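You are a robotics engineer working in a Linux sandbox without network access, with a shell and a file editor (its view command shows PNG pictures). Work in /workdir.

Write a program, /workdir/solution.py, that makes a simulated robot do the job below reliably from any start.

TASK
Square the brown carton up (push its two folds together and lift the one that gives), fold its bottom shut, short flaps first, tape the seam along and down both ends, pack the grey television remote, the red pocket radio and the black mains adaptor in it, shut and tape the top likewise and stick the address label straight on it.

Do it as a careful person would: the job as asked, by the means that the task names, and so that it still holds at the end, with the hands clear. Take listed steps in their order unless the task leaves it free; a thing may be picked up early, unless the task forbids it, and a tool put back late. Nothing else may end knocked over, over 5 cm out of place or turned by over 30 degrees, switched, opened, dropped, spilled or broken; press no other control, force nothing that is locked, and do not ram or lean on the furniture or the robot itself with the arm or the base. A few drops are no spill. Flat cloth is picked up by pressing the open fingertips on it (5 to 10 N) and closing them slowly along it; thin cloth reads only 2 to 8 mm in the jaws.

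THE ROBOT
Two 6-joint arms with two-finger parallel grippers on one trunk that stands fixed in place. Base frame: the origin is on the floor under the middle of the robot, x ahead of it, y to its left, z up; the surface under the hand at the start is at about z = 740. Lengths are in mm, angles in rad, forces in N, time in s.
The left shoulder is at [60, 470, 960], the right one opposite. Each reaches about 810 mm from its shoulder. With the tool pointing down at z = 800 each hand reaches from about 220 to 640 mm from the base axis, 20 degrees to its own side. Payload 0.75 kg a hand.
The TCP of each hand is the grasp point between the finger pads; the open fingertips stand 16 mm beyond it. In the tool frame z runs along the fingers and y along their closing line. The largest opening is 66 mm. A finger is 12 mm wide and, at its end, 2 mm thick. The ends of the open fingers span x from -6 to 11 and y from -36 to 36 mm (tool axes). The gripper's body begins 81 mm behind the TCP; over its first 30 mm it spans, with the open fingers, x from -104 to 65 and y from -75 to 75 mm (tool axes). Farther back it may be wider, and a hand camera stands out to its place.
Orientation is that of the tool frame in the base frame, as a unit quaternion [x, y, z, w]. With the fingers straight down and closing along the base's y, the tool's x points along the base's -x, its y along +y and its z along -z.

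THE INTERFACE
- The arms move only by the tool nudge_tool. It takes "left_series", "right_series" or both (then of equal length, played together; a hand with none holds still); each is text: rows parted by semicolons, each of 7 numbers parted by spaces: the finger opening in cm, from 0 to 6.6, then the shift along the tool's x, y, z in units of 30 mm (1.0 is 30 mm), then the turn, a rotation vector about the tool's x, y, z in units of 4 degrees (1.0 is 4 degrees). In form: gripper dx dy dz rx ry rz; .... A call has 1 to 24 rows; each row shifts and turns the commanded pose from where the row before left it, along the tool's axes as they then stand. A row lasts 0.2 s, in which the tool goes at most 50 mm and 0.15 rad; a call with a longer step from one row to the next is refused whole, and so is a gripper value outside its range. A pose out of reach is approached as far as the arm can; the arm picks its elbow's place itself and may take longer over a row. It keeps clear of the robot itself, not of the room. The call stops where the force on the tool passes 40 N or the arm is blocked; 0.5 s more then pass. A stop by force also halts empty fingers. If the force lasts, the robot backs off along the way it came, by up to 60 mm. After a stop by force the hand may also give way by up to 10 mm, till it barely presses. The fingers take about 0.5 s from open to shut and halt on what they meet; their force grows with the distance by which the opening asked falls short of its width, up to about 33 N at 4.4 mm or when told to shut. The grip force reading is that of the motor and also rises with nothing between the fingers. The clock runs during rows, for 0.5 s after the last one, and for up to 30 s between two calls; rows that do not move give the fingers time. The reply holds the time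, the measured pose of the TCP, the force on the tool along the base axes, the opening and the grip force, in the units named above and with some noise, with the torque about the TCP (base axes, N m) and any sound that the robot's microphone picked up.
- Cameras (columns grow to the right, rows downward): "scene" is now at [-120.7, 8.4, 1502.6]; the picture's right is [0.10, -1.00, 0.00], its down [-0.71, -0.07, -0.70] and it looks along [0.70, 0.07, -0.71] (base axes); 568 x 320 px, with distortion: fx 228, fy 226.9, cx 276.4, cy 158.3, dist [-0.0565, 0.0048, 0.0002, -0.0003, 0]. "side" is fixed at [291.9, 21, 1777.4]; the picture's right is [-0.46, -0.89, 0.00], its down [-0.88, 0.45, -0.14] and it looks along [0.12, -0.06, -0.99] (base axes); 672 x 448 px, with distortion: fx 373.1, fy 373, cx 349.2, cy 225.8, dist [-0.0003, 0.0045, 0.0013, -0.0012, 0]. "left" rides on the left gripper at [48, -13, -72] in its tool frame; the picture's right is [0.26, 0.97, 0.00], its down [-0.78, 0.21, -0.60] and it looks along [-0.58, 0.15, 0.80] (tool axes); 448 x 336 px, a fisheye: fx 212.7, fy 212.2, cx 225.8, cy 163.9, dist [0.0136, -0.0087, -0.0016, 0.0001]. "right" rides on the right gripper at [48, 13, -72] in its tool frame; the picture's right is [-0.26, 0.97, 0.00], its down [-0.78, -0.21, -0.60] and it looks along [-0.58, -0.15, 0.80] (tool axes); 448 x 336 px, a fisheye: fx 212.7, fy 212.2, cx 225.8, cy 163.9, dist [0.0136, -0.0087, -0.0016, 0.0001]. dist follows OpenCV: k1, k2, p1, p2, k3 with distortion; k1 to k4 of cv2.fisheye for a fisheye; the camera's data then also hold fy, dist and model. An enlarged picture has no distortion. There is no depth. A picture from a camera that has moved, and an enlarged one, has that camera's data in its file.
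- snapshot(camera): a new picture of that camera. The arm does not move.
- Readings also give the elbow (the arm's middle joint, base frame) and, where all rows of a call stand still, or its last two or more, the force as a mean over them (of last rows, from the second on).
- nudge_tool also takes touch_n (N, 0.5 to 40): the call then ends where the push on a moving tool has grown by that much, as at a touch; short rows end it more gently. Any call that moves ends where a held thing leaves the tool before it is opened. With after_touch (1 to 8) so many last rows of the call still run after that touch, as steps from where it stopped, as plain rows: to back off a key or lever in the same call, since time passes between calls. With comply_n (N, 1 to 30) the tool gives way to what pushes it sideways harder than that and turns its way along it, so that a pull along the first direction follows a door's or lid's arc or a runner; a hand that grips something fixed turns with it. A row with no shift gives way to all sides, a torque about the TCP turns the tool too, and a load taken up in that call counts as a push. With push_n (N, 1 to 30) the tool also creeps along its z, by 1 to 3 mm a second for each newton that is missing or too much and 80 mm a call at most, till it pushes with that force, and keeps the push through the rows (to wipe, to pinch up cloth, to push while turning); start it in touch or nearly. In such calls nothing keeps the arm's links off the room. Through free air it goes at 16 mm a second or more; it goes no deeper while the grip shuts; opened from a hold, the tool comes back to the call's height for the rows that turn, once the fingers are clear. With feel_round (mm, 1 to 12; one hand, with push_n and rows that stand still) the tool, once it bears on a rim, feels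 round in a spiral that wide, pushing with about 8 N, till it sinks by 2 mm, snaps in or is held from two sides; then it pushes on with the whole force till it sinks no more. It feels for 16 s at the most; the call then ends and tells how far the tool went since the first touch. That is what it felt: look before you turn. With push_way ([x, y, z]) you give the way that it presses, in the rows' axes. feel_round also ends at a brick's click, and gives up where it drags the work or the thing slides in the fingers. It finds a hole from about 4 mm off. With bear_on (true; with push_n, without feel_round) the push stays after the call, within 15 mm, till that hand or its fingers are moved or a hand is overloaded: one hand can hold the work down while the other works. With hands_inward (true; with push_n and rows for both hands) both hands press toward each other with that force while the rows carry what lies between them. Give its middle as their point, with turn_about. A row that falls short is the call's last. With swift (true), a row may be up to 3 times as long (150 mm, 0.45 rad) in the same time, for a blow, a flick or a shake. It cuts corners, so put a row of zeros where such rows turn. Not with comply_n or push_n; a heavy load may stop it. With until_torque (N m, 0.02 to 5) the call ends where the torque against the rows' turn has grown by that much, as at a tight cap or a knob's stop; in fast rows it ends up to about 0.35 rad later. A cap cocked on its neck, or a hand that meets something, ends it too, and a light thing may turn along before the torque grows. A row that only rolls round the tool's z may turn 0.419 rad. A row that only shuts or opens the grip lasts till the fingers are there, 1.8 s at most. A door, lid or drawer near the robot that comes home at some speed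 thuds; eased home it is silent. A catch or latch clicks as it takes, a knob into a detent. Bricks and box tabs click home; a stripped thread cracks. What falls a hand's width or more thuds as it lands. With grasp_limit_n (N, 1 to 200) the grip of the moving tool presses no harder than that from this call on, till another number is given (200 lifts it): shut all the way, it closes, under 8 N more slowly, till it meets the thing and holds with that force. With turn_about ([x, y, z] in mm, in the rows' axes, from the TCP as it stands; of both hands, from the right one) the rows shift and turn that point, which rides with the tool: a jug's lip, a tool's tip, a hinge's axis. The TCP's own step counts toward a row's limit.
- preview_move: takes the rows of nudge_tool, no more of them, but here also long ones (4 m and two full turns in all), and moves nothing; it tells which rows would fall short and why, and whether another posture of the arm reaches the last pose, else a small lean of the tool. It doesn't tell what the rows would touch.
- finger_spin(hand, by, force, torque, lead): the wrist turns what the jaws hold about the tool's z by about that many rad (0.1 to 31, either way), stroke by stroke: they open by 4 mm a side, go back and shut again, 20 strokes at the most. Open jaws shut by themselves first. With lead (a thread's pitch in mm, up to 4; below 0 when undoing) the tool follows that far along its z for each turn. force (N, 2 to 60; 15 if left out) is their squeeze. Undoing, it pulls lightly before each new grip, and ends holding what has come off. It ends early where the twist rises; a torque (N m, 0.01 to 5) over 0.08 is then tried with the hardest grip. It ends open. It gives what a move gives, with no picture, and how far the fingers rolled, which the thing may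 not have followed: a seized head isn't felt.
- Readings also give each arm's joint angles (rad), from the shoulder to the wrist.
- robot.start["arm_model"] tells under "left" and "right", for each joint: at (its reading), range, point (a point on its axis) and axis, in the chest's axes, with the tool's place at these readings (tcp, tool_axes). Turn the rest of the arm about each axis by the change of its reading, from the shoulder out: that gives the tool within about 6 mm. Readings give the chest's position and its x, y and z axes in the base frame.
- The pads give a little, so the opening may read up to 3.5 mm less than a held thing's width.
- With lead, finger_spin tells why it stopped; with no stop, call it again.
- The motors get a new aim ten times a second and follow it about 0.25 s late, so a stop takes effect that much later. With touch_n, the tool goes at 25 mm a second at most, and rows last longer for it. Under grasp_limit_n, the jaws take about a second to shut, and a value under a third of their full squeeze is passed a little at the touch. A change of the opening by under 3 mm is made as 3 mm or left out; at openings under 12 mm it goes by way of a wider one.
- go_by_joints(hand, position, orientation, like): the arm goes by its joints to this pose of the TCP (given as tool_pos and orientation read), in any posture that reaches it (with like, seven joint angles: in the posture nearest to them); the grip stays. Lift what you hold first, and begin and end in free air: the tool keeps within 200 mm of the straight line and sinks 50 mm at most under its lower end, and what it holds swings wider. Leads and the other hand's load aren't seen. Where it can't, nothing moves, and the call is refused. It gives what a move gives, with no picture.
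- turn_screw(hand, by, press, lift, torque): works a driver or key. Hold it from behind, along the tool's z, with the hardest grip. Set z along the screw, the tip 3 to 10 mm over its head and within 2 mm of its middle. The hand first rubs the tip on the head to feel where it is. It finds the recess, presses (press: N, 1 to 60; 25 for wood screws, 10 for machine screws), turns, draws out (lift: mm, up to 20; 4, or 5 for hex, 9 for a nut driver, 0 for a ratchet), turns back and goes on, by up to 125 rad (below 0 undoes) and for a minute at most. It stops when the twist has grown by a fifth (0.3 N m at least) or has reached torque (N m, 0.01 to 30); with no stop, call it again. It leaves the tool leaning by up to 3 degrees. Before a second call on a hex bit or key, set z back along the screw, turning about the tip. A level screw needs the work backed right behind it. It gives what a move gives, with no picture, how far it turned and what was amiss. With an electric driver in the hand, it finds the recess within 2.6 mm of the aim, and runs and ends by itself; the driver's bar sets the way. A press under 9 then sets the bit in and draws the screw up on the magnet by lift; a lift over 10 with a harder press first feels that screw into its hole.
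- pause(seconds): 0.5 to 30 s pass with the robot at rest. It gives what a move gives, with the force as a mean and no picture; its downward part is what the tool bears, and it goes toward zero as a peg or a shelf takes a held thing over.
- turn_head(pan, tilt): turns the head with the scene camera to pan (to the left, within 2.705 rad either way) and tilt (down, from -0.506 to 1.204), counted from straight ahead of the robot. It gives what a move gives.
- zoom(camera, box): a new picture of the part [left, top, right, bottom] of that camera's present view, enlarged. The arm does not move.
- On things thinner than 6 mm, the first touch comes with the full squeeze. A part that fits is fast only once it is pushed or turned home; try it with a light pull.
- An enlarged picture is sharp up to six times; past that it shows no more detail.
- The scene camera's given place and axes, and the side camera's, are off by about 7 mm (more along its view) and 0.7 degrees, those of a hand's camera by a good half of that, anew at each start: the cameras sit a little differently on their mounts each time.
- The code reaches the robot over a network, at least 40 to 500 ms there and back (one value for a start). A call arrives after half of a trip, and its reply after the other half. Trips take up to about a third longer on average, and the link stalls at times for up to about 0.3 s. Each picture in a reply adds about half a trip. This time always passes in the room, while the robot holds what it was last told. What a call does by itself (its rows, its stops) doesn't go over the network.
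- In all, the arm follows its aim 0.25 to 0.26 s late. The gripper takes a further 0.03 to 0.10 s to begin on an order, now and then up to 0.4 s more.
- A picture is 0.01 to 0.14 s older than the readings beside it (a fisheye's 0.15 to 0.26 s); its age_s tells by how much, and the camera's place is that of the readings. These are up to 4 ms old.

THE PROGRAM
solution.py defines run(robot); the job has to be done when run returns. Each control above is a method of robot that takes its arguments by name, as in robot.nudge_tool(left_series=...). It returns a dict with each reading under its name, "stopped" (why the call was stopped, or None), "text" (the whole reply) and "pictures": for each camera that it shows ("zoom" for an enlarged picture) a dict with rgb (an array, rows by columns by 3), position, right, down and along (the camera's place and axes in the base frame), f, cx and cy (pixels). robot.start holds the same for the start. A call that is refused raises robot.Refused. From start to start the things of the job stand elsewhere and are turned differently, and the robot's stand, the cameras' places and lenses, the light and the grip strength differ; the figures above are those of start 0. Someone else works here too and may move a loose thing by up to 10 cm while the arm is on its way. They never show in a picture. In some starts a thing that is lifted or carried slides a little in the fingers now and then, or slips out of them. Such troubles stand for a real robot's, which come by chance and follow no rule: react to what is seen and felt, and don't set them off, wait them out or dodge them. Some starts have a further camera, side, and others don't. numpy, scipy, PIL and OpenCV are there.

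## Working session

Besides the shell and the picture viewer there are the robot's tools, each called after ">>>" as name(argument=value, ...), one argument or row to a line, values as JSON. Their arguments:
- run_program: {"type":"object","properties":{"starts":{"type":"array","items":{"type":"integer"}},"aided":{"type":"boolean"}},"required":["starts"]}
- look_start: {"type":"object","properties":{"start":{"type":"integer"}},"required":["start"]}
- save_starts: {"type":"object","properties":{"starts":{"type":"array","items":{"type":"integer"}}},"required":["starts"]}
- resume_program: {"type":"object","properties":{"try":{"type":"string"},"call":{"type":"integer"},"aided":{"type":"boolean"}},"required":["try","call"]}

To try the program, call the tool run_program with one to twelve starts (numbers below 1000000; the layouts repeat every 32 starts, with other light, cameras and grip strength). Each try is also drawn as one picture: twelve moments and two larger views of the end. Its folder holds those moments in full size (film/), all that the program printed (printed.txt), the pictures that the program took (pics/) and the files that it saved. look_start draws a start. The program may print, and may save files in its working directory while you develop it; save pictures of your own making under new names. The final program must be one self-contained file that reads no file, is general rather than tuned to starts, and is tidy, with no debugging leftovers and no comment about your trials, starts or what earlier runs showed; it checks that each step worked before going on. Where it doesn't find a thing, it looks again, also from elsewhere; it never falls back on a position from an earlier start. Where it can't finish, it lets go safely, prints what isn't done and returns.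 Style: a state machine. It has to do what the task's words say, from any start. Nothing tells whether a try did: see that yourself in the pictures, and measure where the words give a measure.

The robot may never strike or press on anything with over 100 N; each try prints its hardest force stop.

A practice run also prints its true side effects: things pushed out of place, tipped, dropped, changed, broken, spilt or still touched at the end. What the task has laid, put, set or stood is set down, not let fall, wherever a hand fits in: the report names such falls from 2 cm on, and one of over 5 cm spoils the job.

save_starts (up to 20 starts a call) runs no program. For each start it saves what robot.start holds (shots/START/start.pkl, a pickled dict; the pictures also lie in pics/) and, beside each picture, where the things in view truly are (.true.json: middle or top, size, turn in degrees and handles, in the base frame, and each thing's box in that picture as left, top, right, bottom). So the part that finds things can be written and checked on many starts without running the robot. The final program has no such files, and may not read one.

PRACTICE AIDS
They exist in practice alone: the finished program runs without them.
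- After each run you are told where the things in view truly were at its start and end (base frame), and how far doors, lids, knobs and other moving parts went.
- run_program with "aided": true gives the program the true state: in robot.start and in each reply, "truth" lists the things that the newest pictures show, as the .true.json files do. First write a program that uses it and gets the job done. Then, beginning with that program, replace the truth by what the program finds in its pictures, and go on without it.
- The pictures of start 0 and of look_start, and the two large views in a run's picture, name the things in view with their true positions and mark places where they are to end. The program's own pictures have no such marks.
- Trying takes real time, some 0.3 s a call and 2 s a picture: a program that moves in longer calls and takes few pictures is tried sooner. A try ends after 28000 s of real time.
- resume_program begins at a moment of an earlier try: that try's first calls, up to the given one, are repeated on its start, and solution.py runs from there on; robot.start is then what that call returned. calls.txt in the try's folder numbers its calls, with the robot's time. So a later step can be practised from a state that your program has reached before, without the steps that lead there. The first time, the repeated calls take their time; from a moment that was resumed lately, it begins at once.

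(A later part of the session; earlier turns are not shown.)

```bash
cd /workdir && cat src/a_base.py src/b_things.py
```

```text
"""Squares, folds, tapes, packs, closes and labels a carton with two arms. Lengths in mm, base frame."""
import collections
import functools
import itertools

import cv2
import numpy as np
from scipy.spatial.transform import Rotation

# ---------------------------------------------------------------- geometry

DEG = np.pi / 180
X, Y, Z = np.eye(3)
TABLE = 740.0
HANDS = ('left', 'right')


class Trouble(Exception):
    """A step did not work out."""


def require(fact, complaint):
    if not fact:
        raise Trouble(complaint)


def unit(v):
    return np.asarray(v, float) / np.linalg.norm(v)


def sind(a):
    return np.sin(a * DEG)


def cosd(a):
    return np.cos(a * DEG)


def rot(axis, degrees):
    return Rotation.from_rotvec(unit(axis) * degrees * DEG).as_matrix()


def heading(degrees):
    return np.array([cosd(degrees), sind(degrees), 0.0])


def azimuth(v):
    return np.arctan2(v[1], v[0]) / DEG


def wrap(a, period=360):
    return (a + period / 2) % period - period / 2


def at_height(p, z):
    return np.array([p[0], p[1], z], float)


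def frame(z, y):
    """Tool axes with the fingers along z, closing as nearly as possible along y."""
    z = unit(z)
    y = unit(y - z * (y @ z))
    return np.stack([np.cross(y, z), y, z], 1)


def leaning(towards, tilt, closing):
    """Tool axes with the fingers down, their tips leading by tilt degrees in a level direction."""
    return frame(-Z * cosd(tilt) + towards * sind(tilt), closing)


def by_tip(tip, axes):
    """The tool pose that puts the fingertips' end at a point."""
    return tip - 16 * axes[:, 2], axes


# ---------------------------------------------------------------- kinematics

UPPER, FORE, TOOL, BEND = 305.9, 300.0, 200.0, 0.1974
LIMITS = np.array([[-3.05, 3.05], [-1.81, 1.22], [0.035, 3.10], [-3.05, 3.05], [-1.83, 2.19], [-3.05, 3.05]])
SHOULDER = {'left': np.array([60.0, 470, 960]), 'right': np.array([60.0, -470, 960])}
SENSE = {'left': np.array([-1.0, 1, 1, -1, 1, -1]), 'right': np.ones(6)}
STIFFNESS = np.array([250.0, 250, 300, 150, 150, 150])
FLANGE = np.array([[0.0, 0, 1], [0, 1, 0], [-1, 0, 0]])
PARK = {'left': np.array([0.25, -0.3, 1.85, 0, 1.55, 0.25]), 'right': np.array([-0.25, -0.3, 1.85, 0, 1.55, -0.25])}


def rx(a):
    c, s = np.cos(a), np.sin(a)
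    return np.array([[1, 0, 0], [0, c, -s], [0, s, c]])


def ry(a):
    c, s = np.cos(a), np.sin(a)
    return np.array([[c, 0, s], [0, 1, 0], [-s, 0, c]])


def rz(a):
    c, s = np.cos(a), np.sin(a)
    return np.array([[c, -s, 0], [s, c, 0], [0, 0, 1]])


def links(hand, q):
    """Elbow, wrist, tool point and tool axes at these joint angles."""
    q = q * SENSE[hand]
    waist = rz(q[0])
    elbow = SHOULDER[hand] + waist @ ry(q[1] + BEND) @ Z * UPPER
    fore = waist @ ry(q[1] + q[2] - np.pi / 2)
    wrist = elbow + fore @ X * FORE
    axes = fore @ rx(q[3]) @ ry(q[4]) @ rx(q[5]) @ FLANGE
    return elbow, wrist, wrist + axes[:, 2] * TOOL, axes


def forward(hand, q):
    return links(hand, q)[2:]


def postures(hand, p, axes, spare=2.0):
    """All joint angles that reach a tool pose with some stretch to spare."""
    w = p - axes[:, 2] * TOOL - SHOULDER[hand]
    d = np.linalg.norm(w)
    if not 40 < d < UPPER + FORE - spare:
        return []
    q0 = np.arctan2(w[1], w[0])
    q1 = np.arctan2(np.hypot(w[0], w[1]), w[2]) - np.arccos((UPPER**2 + d * d - FORE**2) / (2 * UPPER * d)) - BEND
    q2 = np.pi - np.arccos((UPPER**2 + FORE**2 - d * d) / (2 * UPPER * FORE)) + BEND
    m = (rz(q0) @ ry(q1 + q2 - np.pi / 2)).T @ axes @ FLANGE.T
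    found = [np.array([q0, q1, q2, np.arctan2(s * m[1, 0], -s * m[2, 0]), s * np.arccos(np.clip(m[0, 0], -1, 1)),
                       np.arctan2(s * m[0, 1], s * m[0, 2])]) * SENSE[hand] for s in (1, -1)]
    return [q for q in found if np.all(q > LIMITS[:, 0]) and np.all(q < LIMITS[:, 1])]


def reaches(hand, poses, spare=8):
    return all(postures(hand, *pose, spare) for pose in poses)


def solve(hand, p, axes, near=None):
    found = postures(hand, p, axes)
    if not found:
        raise Trouble('the %s hand does not reach %s' % (hand, np.round(p)))
    return min(found, key=lambda q: abs(q[3]) - 0.8 * np.sign(q[4]) if near is None else abs(q - near).sum())


def straight(hand, q, goals, speed=150, spin=40):
    """Joint angles, one set a row, along straight lines through the goal poses."""
    p, axes = forward(hand, q)
    path = []
    for goal, goal_axes in goals:
        turn = Rotation.from_matrix(axes.T @ goal_axes).as_rotvec()
        rows = max(1, int(np.ceil(5 * max(np.linalg.norm(goal - p) / speed, np.linalg.norm(turn) / DEG / spin) - 1e-6)))
        for k in np.arange(1, rows + 1) / rows:
            step = solve(hand, p + (goal - p) * k, axes @ Rotation.from_rotvec(turn * k).as_matrix(), q)
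            if abs(step - q).max() > 1.3:
                raise Trouble('the %s wrist cannot follow to %s' % (hand, np.round(goal)))
            q = step
            path.append(q)
        p, axes = goal, goal_axes
    return path


def swing(start, end):
    rows = max(2, int(np.ceil((abs(end - start) / [0.09, 0.09, 0.11, 0.15, 0.13, 0.15]).max())))
    return [start + (end - start) * k / rows for k in range(1, rows + 1)]


def divided(rows):
    """The steps from each row of {hand: joint angles} to the next, none longer than the robot takes."""
    steps = []
    for start, end in zip(rows, rows[1:]):
        parts = 1
        for h in start:
            (p0, a0), (p1, a1) = forward(h, start[h]), forward(h, end[h])
            turn = Rotation.from_matrix(a0.T @ a1).magnitude()
            parts = max(parts, int(np.ceil(max(np.linalg.norm(p1 - p0) / 47, abs(end[h] - start[h]).max() / 0.2, turn / 0.145))))
        steps += [{h: start[h] + (end[h] - start[h]) * k / parts for h in start} for k in range(1, parts + 1)]
    return steps


def lead(hand, q, way):
    """How far the motors' aim must be ahead of joints that turn this way, against friction and the arm's weight."""
    elbow, wrist, p = [(v - SHOULDER[hand])[:2] / 1000 for v in links(hand, q)[:3]]
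    load = (0.5 * elbow + 0.9 * wrist + 0.6 * p) @ unit(wrist)
    friction = np.array([3.0, 10 + 9 * load, 8.0, 4.5, 4.0, 4.0])
    return (friction * way + [0, -5.6 - 22.3 * load, -3.7, 0, 0, 0]) / 1000


def tip_of(pose):
    return pose[0] + 16 * pose[1][:, 2]


# ---------------------------------------------------------------- arms

class Arms:
    """Moves the arms in true coordinates, given the joints' offsets.

    aim is where a hand is meant to be and sent is what its motors were told. The two differ by the offsets, by the
    lead against friction and by a bias, which makes up for the error that is left or presses on something.
    """

    def __init__(self, robot):
        self.robot = robot
        self.reply = robot.start
        self.offset = {h: np.zeros(6) for h in HANDS}
        self.opening = dict.fromkeys(HANDS, 66.0)
        self.sent, self.aim, self.way, self.bias = {}, {}, {}, {}
        self.adrift = set(HANDS)
        self.sounds = ''
        self.held = None
        for h in HANDS:
            self.halted(h)

    def halted(self, hand):
        """After a stop the motors aim at where the hand is."""
        self.sent[hand], self.aim[hand] = self.read(hand), self.joints(hand)
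        self.way[hand], self.bias[hand] = np.zeros(6), np.zeros(6)

    def call(self, control, **arguments):
        try:
            reply = getattr(self.robot, control)(**arguments)
        except self.robot.Refused as refusal:
            raise Trouble('%s was refused: %s' % (control, refusal))
        if 'left_tool_pos' in reply:
            self.reply = reply
        self.sounds += ''.join(line for line in reply['text'].splitlines() if line.startswith('heard'))
        return reply

    def heard(self, sound):
        """Whether this was heard since the last time of asking."""
        sounds, self.sounds = self.sounds, ''
        return sound in sounds

    def read(self, hand):
        return np.delete(np.array(self.reply[hand + '_joint angles'], float), 2)

    def joints(self, hand):
        return self.read(hand) + self.offset[hand]

    def pose(self, hand):
        return forward(hand, self.joints(hand))

    def tip(self, hand):
        return tip_of(self.pose(hand))

    def stretch(self, hand):
        return np.linalg.norm(links(hand, self.joints(hand))[1] - SHOULDER[hand])

    def target(self, hand):
        return forward(hand, self.aim[hand])

    def width(self, hand):
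        return self.reply[hand + '_width']

    def play(self, paths, grips=None, steady=False, bias=None):
        """Runs joint paths together. The bias fades to the given one, or to none, unless steady."""
        rows = max(map(len, paths.values()))
        told = [{} for _ in range(rows)]
        for h, path in paths.items():
            final = self.bias[h] if steady else (bias or {}).get(h, np.zeros(6))
            for i in range(rows):
                q = path[min(i, len(path) - 1)]
                self.way[h] = np.clip(self.way[h] + (q - self.aim[h]) / 0.004, -1, 1)
                self.aim[h] = q
                fade = min(1, (i + 1) / min(rows, 3))
                told[i][h] = q - self.offset[h] + lead(h, q, self.way[h]) + self.bias[h] + (final - self.bias[h]) * fade
            self.bias[h] = final
        self.opening.update(grips or {})
        self.send(told)

    def send(self, told):
        """Sends rows of {hand: joint angles}. Friction alone can trip a stop, most of all in a stretched arm, so it goes on."""
        stops = 0
        while stops < (6 if any(self.stretch(h) > 525 for h in told[0]) else 2):
            steps = divided([{h: self.sent[h] for h in told[0]}] + told)
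            for first in range(0, len(steps), 24):
                batch = steps[first:first + 24]
                series = {h + '_series': self.series(h, [step[h] for step in batch]) for h in told[0]}
                stopped = self.call('nudge_tool', **series)['stopped']
                if stopped:
                    break
                self.sent.update(batch[-1])
            else:
                return
            self.sent = {h: self.read(h) for h in HANDS}
            self.adrift.update(HANDS)
            stops += 1 if 'left the tool' not in stopped else 6 if self.held else 0.4
            told = steps[first + np.argmin([sum(abs(q - self.sent[h]).sum() for h, q in step.items()) for step in batch]):]
        for h in HANDS:
            self.halted(h)
        raise Trouble('the arm was ' + stopped)

    def series(self, hand, path):
        p, axes = forward(hand, self.sent[hand])
        rows = []
        for q in path:
            p1, axes1 = forward(hand, q)
            step = np.r_[axes.T @ (p1 - p) / 30, Rotation.from_matrix(axes.T @ axes1).as_rotvec() / DEG / 4]
            rows.append('%.2f ' % (self.opening[hand] / 10) + ' '.join('%.5f' % v for v in step))
            p, axes = p1, axes1
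        return ';'.join(rows)

    def move(self, goals, grips=None, speed=150, spin=35, **options):
        """Straight lines through {hand: poses}. Lists of equal length keep in step."""
        legs = {h: [] for h in goals}
        for i in range(max(map(len, goals.values()))):
            leg = {h: straight(h, legs[h][-1] if legs[h] else self.aim[h], [g[min(i, len(g) - 1)]], speed, spin)
                   for h, g in goals.items()}
            rows = max(map(len, leg.values()))
            for h, path in leg.items():
                known = np.array([legs[h][-1] if legs[h] else self.aim[h]] + path)
                when = np.arange(1, rows + 1) / rows * len(path)
                legs[h] += list(np.stack([np.interp(when, np.arange(len(known)), column) for column in known.T], 1))
        self.play(legs, grips, **options)

    def go(self, hand, *goals, grip=None, **options):
        self.move({hand: goals}, None if grip is None else {hand: grip}, **options)

    def shift(self, hand, by, **options):
        p, axes = self.target(hand)
        self.go(hand, (p + by, axes), **options)

    def fly(self, goals, grips=None):
        """Joint moves through free air to {hand: pose}."""
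        self.play({h: swing(self.aim[h], solve(h, *pose)) for h, pose in goals.items()}, grips)

    def creep(self, goals, grips=None, speed=60):
        """Goes from where the hands really are through {hand: poses}, so that the error so far is made up for."""
        for h in goals:
            self.aim[h] = self.joints(h)
            self.bias[h] = self.sent[h] - self.read(h) - lead(h, self.aim[h], self.way[h])
        self.move(goals, grips, speed=speed, steady=True)

    def settle(self, *hands, within=2.0, tries=2):
        wanted = {h: self.target(h) for h in hands}
        for _ in range(tries):
            off = {h: [pose] for h, pose in wanted.items() if np.linalg.norm(self.pose(h)[0] - pose[0]) > within}
            if off:
                self.creep(off)

    def press(self, forces):
        """Leans on what the fingertips touch with about {hand: force in N}, for as long as the moves are steady."""
        bias = {}
        for h, force in forces.items():
            q = self.aim[h] = self.joints(h)
            torque = np.array([(tip_of(forward(h, q + step)) - self.tip(h)) @ force for step in np.eye(6) / 1000])
            self.way[h] = np.clip(self.way[h] + torque, -1, 1)
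            bias[h] = torque / STIFFNESS
        self.play({h: [self.aim[h]] * 3 for h in forces}, bias=bias)

    def grip(self, hand, opening, rows=3):
        self.play({hand: [self.aim[hand]] * rows}, {hand: opening}, steady=True)

    def parked(self, hand):
        return np.allclose(self.aim[hand], PARK[hand], atol=0.1)

    def park(self, *hands):
        """Swings open hands out of the way. The first time, a move to a given pose makes the motors' aim known."""
        hands = hands or HANDS
        self.play({h: swing(self.aim[h], PARK[h]) for h in hands}, dict.fromkeys(hands, 66))
        for h in self.adrift.intersection(hands):
            sent = PARK[h] - self.offset[h]
            p, axes = forward(h, sent)
            self.call('go_by_joints', hand=h, position=p.tolist(), orientation=Rotation.from_matrix(axes).as_quat().tolist(),
                      like=np.insert(sent, 2, 0).tolist())
            self.halted(h)
            self.sent[h], self.aim[h] = sent, PARK[h]
            self.adrift.remove(h)


# ---------------------------------------------------------------- the things of the job

HALF_LONG, HALF_WIDE, HALF_FLAT = 113.5, 78.5, 186.5
CARD, WALL, FLAP = 3.5, 92.0, 75.5
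ITEMS = {'remote': (150, 44, 20), 'radio': (105, 56, 28), 'adaptor': (76, 46, 30)}
SEAM = [(along, CARD) for along in range(-90, 91, 15)]
# In the carton: across, turn, height over the floor, the hand's lean. Only the flat remote lies under the short flaps.
STOWED = {'remote': (36, 0, 0, 15), 'adaptor': (-26, 0, 0, -12), 'radio': (-11, -90, 30, 0)}
GRIP = (0, 0, 9)
GUN_GRIP = np.array([-200.0, 34, -7])
GUN_TO_TOOL = np.diag([-1.0, 1, -1]) @ rot(Y, 22)
GUN_MASS, GUN_WEIGHT = np.array([80.0, 15, 0]), 3.8
ROLL_TO_ROLLER, ROLLER, HANDLE = (110, -59), 12.0, 23.0
OUT, TAPE_FORCE = HALF_LONG + ROLLER, 5.3


class Place:
    """A level frame: its origin, u along the thing and away from the robot, v to the left."""

    def __init__(self, origin, yaw, **findings):
        self.__dict__.update(findings)
        self.origin = np.array(origin, float)
        self.yaw = yaw
        self.u, self.v = heading(yaw), heading(yaw + 90)

    def at(self, along=0.0, across=0.0, up=0.0):
        return self.origin + along * self.u + across * self.v + up * Z

    def local(self, p):
        return (p - self.origin) @ np.array([self.u, self.v, Z]).T

    def grid(self, alongs, acrosses, up=0.0):
        return np.array([self.at(along, across, up) for along in alongs for across in acrosses])

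    def outline(self, length, width):
        steps = np.linspace(-0.5, 0.5, 11)
        return np.concatenate([self.grid(steps * length, (-width / 2, width / 2)), self.grid((-length / 2, length / 2), steps * width)])

    def distance(self, points, length, width):
        """From the nearest of the points to a rectangle about the origin, seen from above; below 0 for one inside."""
        beyond = abs(self.local(points)[:, :2]) - [length / 2, width / 2]
        return (np.linalg.norm(beyond.clip(0), axis=1) + beyond.max(1).clip(max=0)).min()


class Gun:
    """The tape gun in the right hand. Its axes run to its nose, to its roll and along its roller.

    It is worked nose down, by the roller's place along the lid and up from it, and by how far the nose leans towards
    the robot. droop is how far it has turned in the jaws, and twist how far the wrist is wrung against it.
    """

    def __init__(self, arms, lid):
        self.arms, self.lid = arms, lid
        self.droop = self.twist = 0.0
        self.righting = 8

    def axes(self, lean):
        return rot(self.lid.v, lean) @ np.stack([-Z, self.lid.u, -self.lid.v], 1)

    def hold(self):
        return rot(Y, -self.droop) @ GUN_TO_TOOL @ rot(Z, self.twist)

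    def pose(self, along, up, lean):
        """The wrist makes up for so much of the droop as righting says. As the gun leans back, its roller veers to the right."""
        axes = self.axes(lean) @ rot(Y, max(0, self.droop - self.righting))
        return self.lid.at(along, np.interp(lean, (-35, 12), (8, -1.5)), up) + axes @ GUN_GRIP, axes @ self.hold()

    def plan(self, *steps):
        """Rights the gun no more than lets the wrist follow through these steps, also when it is wrung."""
        for self.righting in 6, 3, 0, -3, -6, -9:
            try:
                path = straight('right', self.arms.aim['right'], [self.pose(*step) for step in steps])
            except Trouble:
                continue
            if max(abs(q[3]) for q in path) < 2.9:
                return

    def roller(self):
        p, axes = self.arms.pose('right')
        return p - axes @ self.hold().T @ GUN_GRIP

    def where(self):
        return self.lid.local(self.roller())[::2]

    def roll(self, *steps):
        self.arms.go('right', *[self.pose(*step) for step in steps], speed=50, spin=25, steady=True)

    def lever(self, lean, normal):
        return np.cross(normal, self.axes(lean) @ GUN_GRIP) @ self.arms.pose('right')[1][:, 2]

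    def bearing(self, lean, normal):
        """The force with which a surface bears the roller, from the torque on the wrist less the gun's weight."""
        weight = np.cross(self.axes(lean) @ GUN_MASS, -GUN_WEIGHT * Z)
        torque = 1000 * np.array(self.arms.reply['right_wrist_torque']) - weight
        return torque @ self.arms.pose('right')[1][:, 2] / self.lever(lean, normal)

    def bear(self, along, up, lean, normal, force, most):
        """Rolls to a spot and pushes on into the surface till the roller bears with that force. Gives the new spot."""
        spot, way = np.array([along, up], float), -np.array([normal @ self.lid.u, normal @ Z])
        self.roll((*spot, lean))
        for _ in range(6):
            step = min(8, most, 3 * (force - self.bearing(lean, normal)))
            if step < 1.5:
                break
            spot, most = spot + step * way, most - step
            self.roll((*spot, lean))
        return spot

    def wring(self, along, up, lean, normal, slip):
        """Rolls to a spot on a wall and presses there by turning the wrist, since the gun gives in the jaws."""
        self.roll((along, up, lean))
        for _ in range(8):
            step = min(5, 25 - abs(self.twist), 1 + 2.5 * (TAPE_FORCE - self.bearing(lean, normal)))
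            if step < 1.2:
                break
            self.twist -= step * np.sign(self.lever(lean, normal))
            self.droop += step * slip
            self.roll((along, up, lean))
```

```bash
cd /workdir && cat src/c_vision.py src/d_eyes.py
```

```text
# ---------------------------------------------------------------- pictures

class View:
    """A picture and its camera: a fisheye, or a pinhole for an enlarged picture."""

    def __init__(self, picture, camera, joints=None):
        self.rgb, self.camera, self.joints = np.asarray(picture['rgb']), camera, joints
        self.focal = np.array([picture['f'], picture.get('fy', picture['f'])])
        self.centre = np.array([picture['cx'], picture['cy']])
        self.bulge = np.r_[picture['dist'][::-1], 1] if picture.get('model') == 'fisheye' else None
        self.given = np.array(picture['position'], float), np.array([picture[k] for k in ('right', 'down', 'along')], float).T
        self.position, self.axes = self.given
        self.slopes, self.shades = {}, {}

    def correct(self, errors):
        """Puts the camera where it truly was, given its shift, its turn and, on a hand, the joints' offsets."""
        error = errors[self.camera]
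        position, axes = self.given
        turn = Rotation.from_rotvec(error[3:6]).as_matrix()
        if self.joints is None:
            self.position, self.axes = position + error[:3], turn @ axes
        else:
            (p0, a0), (p1, a1) = forward(self.camera, self.joints), forward(self.camera, self.joints + error[6:])
            self.position, self.axes = p1 + a1 @ (a0.T @ (position - p0) + error[:3]), a1 @ turn @ a0.T @ axes
        return self

    def pixels(self, points):
        seen = (points - self.position) @ self.axes
        if self.bulge is None:
            return seen[..., :2] / seen[..., 2:] * self.focal + self.centre
        off = np.linalg.norm(seen[..., :2], axis=-1, keepdims=True) + 1e-9
        angle = np.arctan2(off, seen[..., 2:])
        return seen[..., :2] / off * angle * np.polyval(self.bulge, angle**2) * self.focal + self.centre

    def rays(self, pixels):
        """Unit directions in the camera's own axes."""
        flat = (pixels - self.centre) / self.focal
        off = np.linalg.norm(flat, axis=1, keepdims=True) + 1e-9
        angle = np.arctan(off) if self.bulge is None else off
        for _ in range(0 if self.bulge is None else 8):
            angle = off / np.polyval(self.bulge, angle**2)
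        return np.c_[flat / off * np.sin(angle), np.cos(angle)]

    def shade(self, name, points):
        """From 0 to 1, how clearly the picture shows that shade at the points. What is out of view counts as middling."""
        if not self.shades:
            red, green, blue = np.moveaxis(cv2.GaussianBlur(self.rgb, (0, 0), 0.8) + np.float32(5), 2, 0)
            dark = np.interp(np.maximum(red, blue), (95, 135), (1, 0))
            orange = np.interp(blue / green, (0.47, 0.6), (1, 0)) * np.interp(green / red, (0.75, 0.83), (1, 0))
            shades = dict(dark=dark, orange=orange, red=np.interp(green / red, (0.53, 0.66), (1, 0)) * (1 - orange),
                          pale=np.interp(blue / red, (0.7, 0.84), (0, 1)) * (1 - dark))
            shades['wood'] = 1 - np.max(list(shades.values()), 0)
            self.shades = {shade: np.pad(image[1:-1, 1:-1], 1, constant_values=0.7) for shade, image in shades.items()}
        return self.sample(self.shades[name], points)

    def sample(self, image, points):
        spot = np.clip(self.pixels(points) + 0.5, 0, np.array(image.shape[1::-1]) - 1).astype(int)
        return image[spot[..., 1], spot[..., 0]]

    def taped(self, box, spots):
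        """The share of spots (along, up) on the carton's middle line that are redder than the card beside them, or shine."""
        image = np.log(cv2.GaussianBlur(self.rgb, (0, 0), 0.8) + 5.0)
        middle, beside = (np.array([self.sample(image, box.grid([along], acrosses, up)).mean(0) for along, up in spots])
                          for acrosses in ((-13, -7, 7, 13), (-44, -38, 38, 44)))
        red, green, _ = (middle - beside).T
        return np.mean((red - green > 0.07) | ((red - green > 0.005) & (red > 0.05)))

    def edges(self, pieces, blur):
        """From 0 to 1, how clearly an edge runs along each straight piece, given by its two ends."""
        if blur not in self.slopes:
            fine = cv2.resize(np.log(self.rgb.astype(np.float32) + 25), None, fx=2, fy=2, interpolation=cv2.INTER_CUBIC)
            fine = cv2.GaussianBlur(fine, (0, 0), 2 * blur)
            slope = np.stack(np.gradient(fine, axis=(1, 0)), 2) * 5 * np.hypot(blur, 0.8)
            self.slopes[blur] = np.pad(slope[1:-1, 1:-1], ((1, 1), (1, 1), (0, 0), (0, 0)))
        slope = self.slopes[blur]
        ends = (2 * self.pixels(pieces) + 1).astype(np.float32)
        run = ends[..., 1, :] - ends[..., 0, :]
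        mean = 0
        for part in 0.1, 0.3, 0.5, 0.7, 0.9:
            spot = np.clip((ends[..., 0, :] + part * run).astype(int), 0, np.array(slope.shape[1::-1]) - 1)
            mean = mean + slope[spot[..., 1], spot[..., 0]] / 5
        run = (run / (np.linalg.norm(run, axis=-1, keepdims=True) + 1e-6))[..., None]
        across = np.linalg.norm(mean[..., 0, :] * run[..., 1, :] - mean[..., 1, :] * run[..., 0, :], axis=-1)
        along = np.linalg.norm((mean * run).sum(-2), axis=-1)
        strength = np.maximum(0, across - along)
        return np.where(abs(mean).any((-1, -2)), strength / (strength + 0.15), 0.4)


class Views:
    """Several pictures, taken as one. They are blurred a little, since cameras never agree exactly."""

    def __init__(self, *views):
        self.views = views

    def edges(self, pieces, blur):
        return np.mean([view.edges(pieces, max(blur, 1.5)) for view in self.views], 0)


# ---------------------------------------------------------------- self-calibration

HAND_ERROR = np.r_[4, 4, 4, np.array([0.5, 0.5, 0.5, 1.2, 0.5, 0.7, 3, 3, 3]) * DEG]
USUAL_ERROR = np.r_[HAND_ERROR, HAND_ERROR, 7, 7, 7, np.full(3, 0.7 * DEG)]


def matches(views):
    """Rows of two views' numbers and the rays along which they see the same detail."""
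    sift, features, found = cv2.SIFT_create(1200, contrastThreshold=0.02), [], []
    for view in views:
        points, looks = sift.detectAndCompute(cv2.cvtColor(view.rgb, cv2.COLOR_RGB2GRAY), None)
        require(len(points) > 1, 'the %s camera shows nothing' % view.camera)
        pixels = np.array([point.pt for point in points]) - 0.25
        features.append((pixels, np.sqrt(looks / looks.sum(1, keepdims=True)), view.rays(pixels)))
    for i, j in itertools.combinations(range(len(views)), 2):
        (pixels_a, looks_a, rays_a), (pixels_b, looks_b, rays_b) = features[i], features[j]
        base = views[j].position - views[i].position
        if np.linalg.norm(base) < 20:
            continue
        alike = looks_a @ looks_b.T
        two = np.argpartition(-alike, 1, 1)[:, :2]
        apart, partner = np.sqrt(2 - 2 * np.take_along_axis(alike, two, 1).clip(max=1)), two[:, 0]
        sure = (apart[:, 0] < 0.75 * apart[:, 1]) & (alike.argmax(0)[partner] == np.arange(len(alike)))
        if views[i].camera == views[j].camera:
            sure &= np.linalg.norm(pixels_a - pixels_b[partner], axis=1) > 4
        rays_a, rays_b = rays_a[sure], rays_b[partner[sure]]
        a, b = rays_a @ views[i].axes.T, rays_b @ views[j].axes.T
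        cos = (a * b).sum(1)
        depth = np.array([a @ base - cos * (b @ base), cos * (a @ base) - b @ base]) / (1 - cos**2 + 1e-9)
        gap = np.linalg.norm(depth[0, :, None] * a - depth[1, :, None] * b - base, axis=1)
        meet = (depth.min(0) > 120) & (depth.max(0) < 1500) & (gap < 15 + 0.14 * depth.min(0))
        found.append(np.c_[np.tile([i, j], (meet.sum(), 1)), rays_a[meet], rays_b[meet]])
    return np.vstack(found)


def camera_errors(views):
    """The errors of joints and camera mounts with which the rays meet best, and how many pairs then do."""
    pairs = matches(views)
    i, j = pairs[:, :2].T.astype(int)

    def errors(x):
        return dict(zip(HANDS + ('scene',), np.split(x * USUAL_ERROR, (12, 24))))

    def misses(x):
        for view in views:
            view.correct(errors(x))
        places, axes = np.array([view.position for view in views]), np.array([view.axes for view in views])
        a, b = np.einsum('nij,nj->ni', axes[i], pairs[:, 2:5]), np.einsum('nij,nj->ni', axes[j], pairs[:, 5:])
        base = places[j] - places[i]
        return 212 * (np.cross(a, b) * base).sum(1) / np.sqrt((np.cross(base, a)**2 + np.cross(base, b)**2).sum(1))

    x = np.zeros(len(USUAL_ERROR))
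    for scale in np.repeat([10, 4, 1.5, 0.6], 3):
        miss = misses(x)
        weight = 0.25 / (scale**2 + miss**2)
        change = np.stack([(misses(x + step) - miss) * 1000 for step in np.eye(len(x)) / 1000], 1)
        x = x - np.linalg.solve(change.T @ (change * weight[:, None]) + np.eye(len(x)), change.T @ (weight * miss) + x)
    return errors(x), (abs(misses(x)) < 1).sum()


# ---------------------------------------------------------------- shapes

def line(*corners, piece=35):
    """The straight pieces of a line through the corners."""
    pieces = []
    for a, b in zip(corners, corners[1:]):
        points = np.linspace(a, b, max(1, round(np.linalg.norm(np.subtract(a, b)) / piece)) + 1)
        pieces += zip(points, points[1:])
    return np.array(pieces)


def rectangle(length, width, up, middle=(0, 0), piece=30):
    corners = (1, 1), (1, -1), (-1, -1), (-1, 1), (1, 1)
    return line(*[(middle[0] + length * a / 2, middle[1] + width * b / 2, up) for a, b in corners], piece=piece)


def circle(radius, up):
    return line(*[radius * heading(angle) + up * Z for angle in range(0, 361, 30)])


def spots(*outlines):
    return np.concatenate(outlines).mean(1)


class Shape:
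    """How a thing looks: straight pieces of its edges, and spots by the shades that they have."""

    def __init__(self, *edges, **shades):
        self.edges, self.shades = np.concatenate(edges), shades
        self.per_mm = 1 / DEG / np.linalg.norm(self.edges[..., :2], axis=-1).max()

    def match(self, view, poses, blur=None):
        """From 0 to 1, how well the picture shows the thing at each pose: x, y, z and yaw. No blur leaves out the edges."""
        if len(poses) > 2000:
            return np.concatenate([self.match(view, some, blur) for some in np.array_split(poses, len(poses) // 1000)])
        scores = [view.shade(name, placed(points, poses)).mean(1) for name, points in self.shades.items()]
        scores = [np.mean(scores, 0)] if scores else []
        if blur:
            scores.append(view.edges(placed(self.edges, poses), blur).mean(1))
        return np.mean(scores, 0)

    def fits(self, view, guess, reach, turn):
        """The places within reach and turn of the guess where the picture shows the thing best."""
        stages = [(12, None), (4.5, 2)] if self.shades else [(5.5, 2)]
        stages += [(1.4, 1.2), (0.4, 0.7)]
        step, blur = stages[0]
        poses = nearby(np.r_[guess.origin, guess.yaw], reach, step, turn, step * self.per_mm)
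        scores, fits = self.match(view, poses, blur), []
        apart = 1.6 * step * np.array([1, 1, 1, self.per_mm])
        for _ in range(5):
            pose = poses[scores.argmax()]
            scores[(abs(poses - pose) < apart).all(1)] = 0
            for step, blur in stages[1:]:
                close = nearby(pose, 3.1 * step, step, min(turn, 3.1 * step * self.per_mm), step * self.per_mm)
                fine = self.match(view, close, blur)
                pose = close[fine.argmax()]
            fits.append(Place(pose[:3], pose[3], score=fine.max()))
        return fits

    def locate(self, view, guess, reach, turn):
        return best(self.fits(view, guess, reach, turn))


def best(places):
    return max(places, key=lambda place: place.score)


def placed(points, poses):
    poses = poses.reshape((-1,) + (1,) * (points.ndim - 1) + (4,))
    cos, sin = cosd(poses[..., 3]), sind(poses[..., 3])
    along, across, up = np.moveaxis(points, -1, 0)
    return np.stack([along * cos - across * sin, along * sin + across * cos, up + 0 * cos], -1) + poses[..., :3]


def nearby(pose, reach, step, turn, turn_step):
    shifts, turns = (size * np.arange(-(most // size), most // size + 1) for most, size in ((reach, step), (turn, turn_step)))
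    return pose + np.stack(np.meshgrid(shifts, shifts, [0], turns), -1).reshape(-1, 4)


def item_shape(name, **shades):
    length, width, height = ITEMS[name]
    foot = line((-length / 2, -width / 2, 0), (-length / 2, width / 2, 0), piece=20)
    around = spots(rectangle(length + 24, width + 24, height / 2))
    return Shape(rectangle(length, width, height, piece=22), foot, wood=around, **shades)


SHAPES = {
    'remote': item_shape('remote', pale=spots(rectangle(140, 34, 20))),
    'radio': item_shape('radio', red=spots(rectangle(68, 48, 28, (-14, 0), 15)), pale=spots(rectangle(12, 32, 28, (37, 0), 12))),
    'adaptor': item_shape('adaptor', dark=spots(rectangle(68, 41, 30, piece=15)), pale=spots(rectangle(26, 18, 30, piece=12))),
    'label': Shape(rectangle(114, 76, 0, piece=20), pale=spots(rectangle(104, 66, 0)), dark=spots(rectangle(134, 96, 0))),
    'gun': Shape(circle(55, 25), circle(38, 25), rectangle(124, 21, 15, (-121, -25)), orange=spots(circle(47, 25)),
                 red=spots(circle(25, 25), line((-70, -25, 10), (-180, -25, 10), piece=10))),
    'stuck label': Shape(rectangle(114, 76, 0, piece=20), pale=spots(rectangle(104, 66, 0))),
    'roller': Shape(line((45, 24, 30), (0, 24, 12), (-8, 24, -9), (-8, -24, -9), (0, -24, 12), (45, -24, 30), piece=16),
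                    orange=spots(line((-11, 21, -4), (-11, -21, -4), piece=6), line((30, 21, 24), (30, -21, 24), piece=6))),
    'flat carton': Shape(rectangle(243, 373, 10), *[line((46 * end, 36.5, 12), (121 * end, 36.5, 12)) for end in (-1, 1)]),
}


def fit_tube(view, guess, reach):
    """The lying tube: the place under its upper face, and how far it leans to the left."""
    def shape(lean):
        top = 2 * HALF_WIDE * cosd(lean)
        down = np.array([0, -2 * HALF_WIDE * sind(lean), -top])
        left, right, far = np.array([[-121.5, HALF_LONG, top], [-121.5, -HALF_LONG, top], [121.5, HALF_LONG, top]])
        return Shape(rectangle(243, 2 * HALF_LONG, top), line(far, far + down, left + down, left), line(left + down, right + down, right))

    fits = []
    for top in Shape(rectangle(243, 2 * HALF_LONG, 155)).fits(view, guess, reach, 20)[:3]:
        for lean in range(-32, 33, 4):
            poses = nearby(np.r_[top.origin, top.yaw], 2 + lean**2 / 40, 1.9, 0.7, 0.6)
            scores = shape(lean).match(view, poses, 1.2)
            pose = poses[scores.argmax()]
            fits.append(Place(pose[:3], pose[3], score=scores.max(), lean=lean))
    return best(fits)


def near_wall(height):
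    return line(*[(0, HALF_WIDE * side, -height * low) for side, low in ((1, 0), (1, 1), (-1, 1), (-1, 0), (1, 0))])


def right_wall(height):
    return line((0, -HALF_WIDE, -height), (2 * HALF_LONG, -HALF_WIDE, -height), (2 * HALF_LONG, -HALF_WIDE, 0), piece=45)


def fit_shut_box(view, guess, reach):
    """The carton with its upper flaps shut, given by the middle of its rim."""
    walls = [wall(guess.origin[2] - TABLE) - HALF_LONG * X for wall in (near_wall, right_wall)]
    return Shape(*walls, rectangle(222, 156, CARD, piece=40)).locate(view, guess, reach, min(25, reach / 3))


def fit_open_box(view, guess, reach, flaps):
    """The open carton, given by the middle of its rim, with the angles of its flaps: near, far, left and right."""
    rim = guess.origin[2]
    wall = near_wall(rim - TABLE)
    short, long = (line((-half, 0), (-half, length), (half, length), (half, 0)) for half, length in ((74, 79), (111, FLAP)))
    parts = np.repeat(np.eye(5), [len(wall), len(short), len(short), len(long), len(long)], 0)

    def match(values, blur):
        """Rows of the near wall's x, y and yaw, the long walls' yaw and four flap angles give a score for each part."""
        x, y, wall_yaw, yaw, *angles = values.T[..., None, None]
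        local = [np.moveaxis(wall, -1, 0)]
        for side, angle in zip((-1, 1), angles[:2]):
            local.append((HALF_LONG + side * (112 - short[..., 1] * sind(angle)), short[..., 0], short[..., 1] * cosd(angle) - 4))
        for side, angle in zip((1, -1), angles[2:]):
            local.append((HALF_LONG + long[..., 0], side * (77 - long[..., 1] * sind(angle)), long[..., 1] * cosd(angle) + 2))
        pieces = [np.stack(np.broadcast_arrays(x + along * cosd(yaw) - across * sind(wall_yaw),
                                               y + along * sind(yaw) + across * cosd(wall_yaw), rim + up), -1)
                  for along, across, up in local]
        return view.edges(np.concatenate(pieces, 1), blur) @ parts / len(parts)

    fits = []
    for near in Shape(wall).fits(view, Place(guess.at(-HALF_LONG), guess.yaw), reach, 25):
        values = np.r_[near.origin[:2], near.yaw, near.yaw, flaps]
        for blur, step, shears, turns in (2, 2, 8, 11), (1.2, 0.8, 4, 4), (1.2, 2, 0, 48), (0.8, 0.4, 3, 3):
            shear, turn = np.meshgrid(np.arange(-shears, shears + 1) * step, np.arange(-turns, turns + 1) * step, indexing='ij')
            trials = values + shear[..., None] * np.eye(8)[3] + turn[..., None] * (np.arange(8) > 3)
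            unlikely = 0.03 * (abs(trials[..., 4:] - flaps) > 25) + (abs(trials[..., 4:] - 35) > 75)
            scores = match(trials.reshape(-1, 8), blur).reshape(*shear.shape, 5)[..., 1:] - unlikely
            row = scores.max(1).sum(1).argmax()
            values[3:] = trials[row, 0, 3], *trials[row, scores[row].argmax(0), np.arange(4, 8)]
            trials = np.tile(values, (125, 1))
            trials[:, :3] = nearby(np.insert(values[:3], 2, 0), 1.1 * step, step / 2, 1.1 * step, step / 2)[:, [0, 1, 3]]
            scores = match(trials, blur).sum(1)
            values = trials[scores.argmax()]
        x, y, _, yaw = values[:4]
        fits.append(Place([x, y, rim] + HALF_LONG * heading(yaw), yaw, score=scores.max(), flaps=values[4:]))
    return best(fits)


# ---------------------------------------------------------------- finding things

# Postures in which the hand cameras see the bench from many sides, with the wrists turned in many ways.
SURVEY = {'left': [[0.75, 0.69, 0.86, 0.07, 1.81, -0.43], [0.82, 0.71, 0.84, -0.33, 1.86, -0.97],
                   [0.12, -0.15, 2.07, 0.88, 1.42, -0.94], [0.16, -0.06, 2.2, 0.81, 0.98, -1.67],
                   [0.48, -0.3, 2.12, -0.25, 0.37, -2.18], [1.39, -0.41, 2.36, -1.02, 1.37, -0.13],
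                   [1.2, 0.07, 1.9, -0.4, 1.04, 0.42]],
          'right': [[1.29, 0.09, 2.05, -0.71, 1.47, 0.67], [0.82, 0.65, 1.23, -0.66, 1.76, -0.77],
                    [-0.07, 0.18, 1.79, 0.27, 1.25, -1.79], [-0.36, -0.63, 2.7, 0.74, 0.8, -1.98],
                    [0.89, -1.07, 2.67, -0.88, 1.11, -1.15], [-0.28, -0.41, 2.06, 0.37, 1.68, -0.62],
                    [0.71, -0.39, 2.55, 0.93, 0.39, -0.2]]}
# The height at which each thing is looked for, how far it may be turned and how wide a close picture of it is.
SOUGHT = {'remote': (TABLE, 180, 300), 'radio': (TABLE, 180, 300), 'adaptor': (TABLE, 180, 300), 'label': (815, 30, 260),
          'gun': (770, 60, 480), 'flat carton': (TABLE, 30, 480)}
BENCH = (640, -300, 830), (600, 10, 770), (380, 20, 750), (400, -330, 750)


class Eyes:
    """Takes pictures and finds the things in them."""

    def __init__(self, arms):
        self.arms = arms
        self.errors = dict(left=np.zeros(12), right=np.zeros(12), scene=np.zeros(6))
        self.scene = None
        self.seen = {}

    def snapshot(self, camera):
        picture = self.arms.call('snapshot', camera=camera)['pictures'][camera]
        return View(picture, camera, self.arms.read(camera) if camera in HANDS else None).correct(self.errors)

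    def look(self, point, size):
        """An enlarged scene picture that is about size mm wide and high at a point."""
        scene = self.scene
        half = size / 2 * scene.focal / ((point - scene.position) @ scene.axes[:, 2])
        middle = scene.pixels(np.array(point, float))
        box = np.clip(np.r_[middle - half, middle + half], 0, np.tile(scene.rgb.shape[1::-1], 2))
        picture = self.arms.call('zoom', camera='scene', box=[int(side) for side in box])['pictures']['zoom']
        return View(picture, 'scene').correct(self.errors)

    def look_twice(self, point, size):
        """The enlarged scene picture together with one from the right side."""
        return Views(self.look(point, size), self.glance(point, 215 * heading(-75), 28))

    def calibrate(self):
        """Finds the joints' offsets and the cameras' true places from pictures of the bench."""
        arms, views = self.arms, []
        arms.call('turn_head', pan=-0.25, tilt=0.85)
        for postures_ in zip(*SURVEY.values()):
            paths = {h: swing(arms.aim[h], np.array(q)) for h, q in zip(HANDS, postures_)}
            arms.play({h: path + path[-1:] * 2 for h, path in paths.items()}, dict.fromkeys(HANDS, 66))
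            views += [self.snapshot(h) for h in HANDS]
        arms.park()
        self.scene = self.snapshot('scene')
        views += [self.look(point, 480) for point in BENCH]
        errors, meeting = camera_errors(views)
        require(meeting > 400, 'the pictures do not agree')
        self.errors = errors
        self.scene.correct(errors)
        for h in HANDS:
            arms.aim[h] = arms.aim[h] + errors[h][6:] - arms.offset[h]
            arms.offset[h] = errors[h][6:]

    def glance(self, point, side=None, lean=0):
        """A picture of a point from the right hand, held above it and to one side, its fingers leaning towards the point."""
        arms = self.arms
        outward = unit(at_height(point - SHOULDER['right'], 0))
        side = -170 * outward if side is None else side
        axes = leaning(-unit(side), lean, np.cross(side, Z))
        poses = [(at_height(point + side - back * outward, 1030), rot(np.cross(outward, Z), tilt) @ axes)
                 for back in range(0, 200, 20) for tilt in (0, 15, 30)]
        arms.fly({'right': max(poses, key=lambda pose: reaches('right', [pose]))})
        arms.grip('right', 66, rows=2)
        view = self.snapshot('right')
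        arms.park('right')
        return view

    def search(self, name, fit, guess, size, least, spans=(40, 140), look=None):
        """Looks for a thing near the guess, then farther from it, and then from the right hand if that is free."""
        look = look or self.look
        for reach in spans:
            place = fit(look(guess.origin, size + 2 * max(0, reach - 40)), guess, reach)
            if reach > 40:
                place = fit(look(place.origin, size), place, 20)
            if place.score > least:
                return place
        if self.arms.parked('right'):
            place = fit(self.glance(guess.origin), guess, spans[-1])
        require(place.score > least, 'the %s is not to be seen' % name)
        return place

    def find(self, name):
        """Where a thing lies: looked for where it was last seen, and else all over the bench."""
        height, turn, size = SOUGHT[name]
        shape = SHAPES[name]
        whole = 420 if shape.shades else 150
        guess, spans = (self.seen[name], (40, whole)) if name in self.seen else (Place([470, -230, height], 0), (whole,))
        place = self.search(name, lambda *where: shape.locate(*where, turn), guess, size, 0.76 if shape.shades else 0.5, spans)
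        self.seen[name] = Place(place.origin, wrap(place.yaw, 180)) if name in ITEMS else place
        return self.seen[name]

    def shifted(self, name, by, least):
        """Whether a thing is no longer where it was last seen."""
        guess = self.seen[name]
        place = SHAPES[name].locate(self.look(guess.origin, SOUGHT[name][2]), guess, by, 2)
        return place.score < least

    def confirm(self, name, hand):
        """Where a thing lies by the camera of the hand that is about to take it."""
        self.arms.grip(hand, 66, rows=1)
        guess = self.seen[name]
        place = SHAPES[name].locate(self.snapshot(hand), guess, 30, 180 if name in ITEMS else 15)
        place = Place(place.origin, guess.yaw + wrap(place.yaw - guess.yaw, 180), score=place.score)
        still = np.linalg.norm(place.origin - guess.origin) < 14 and abs(place.yaw - guess.yaw) < 10
        require(place.score > 0.62 and still, 'the %s has been moved' % name)
        return place
```

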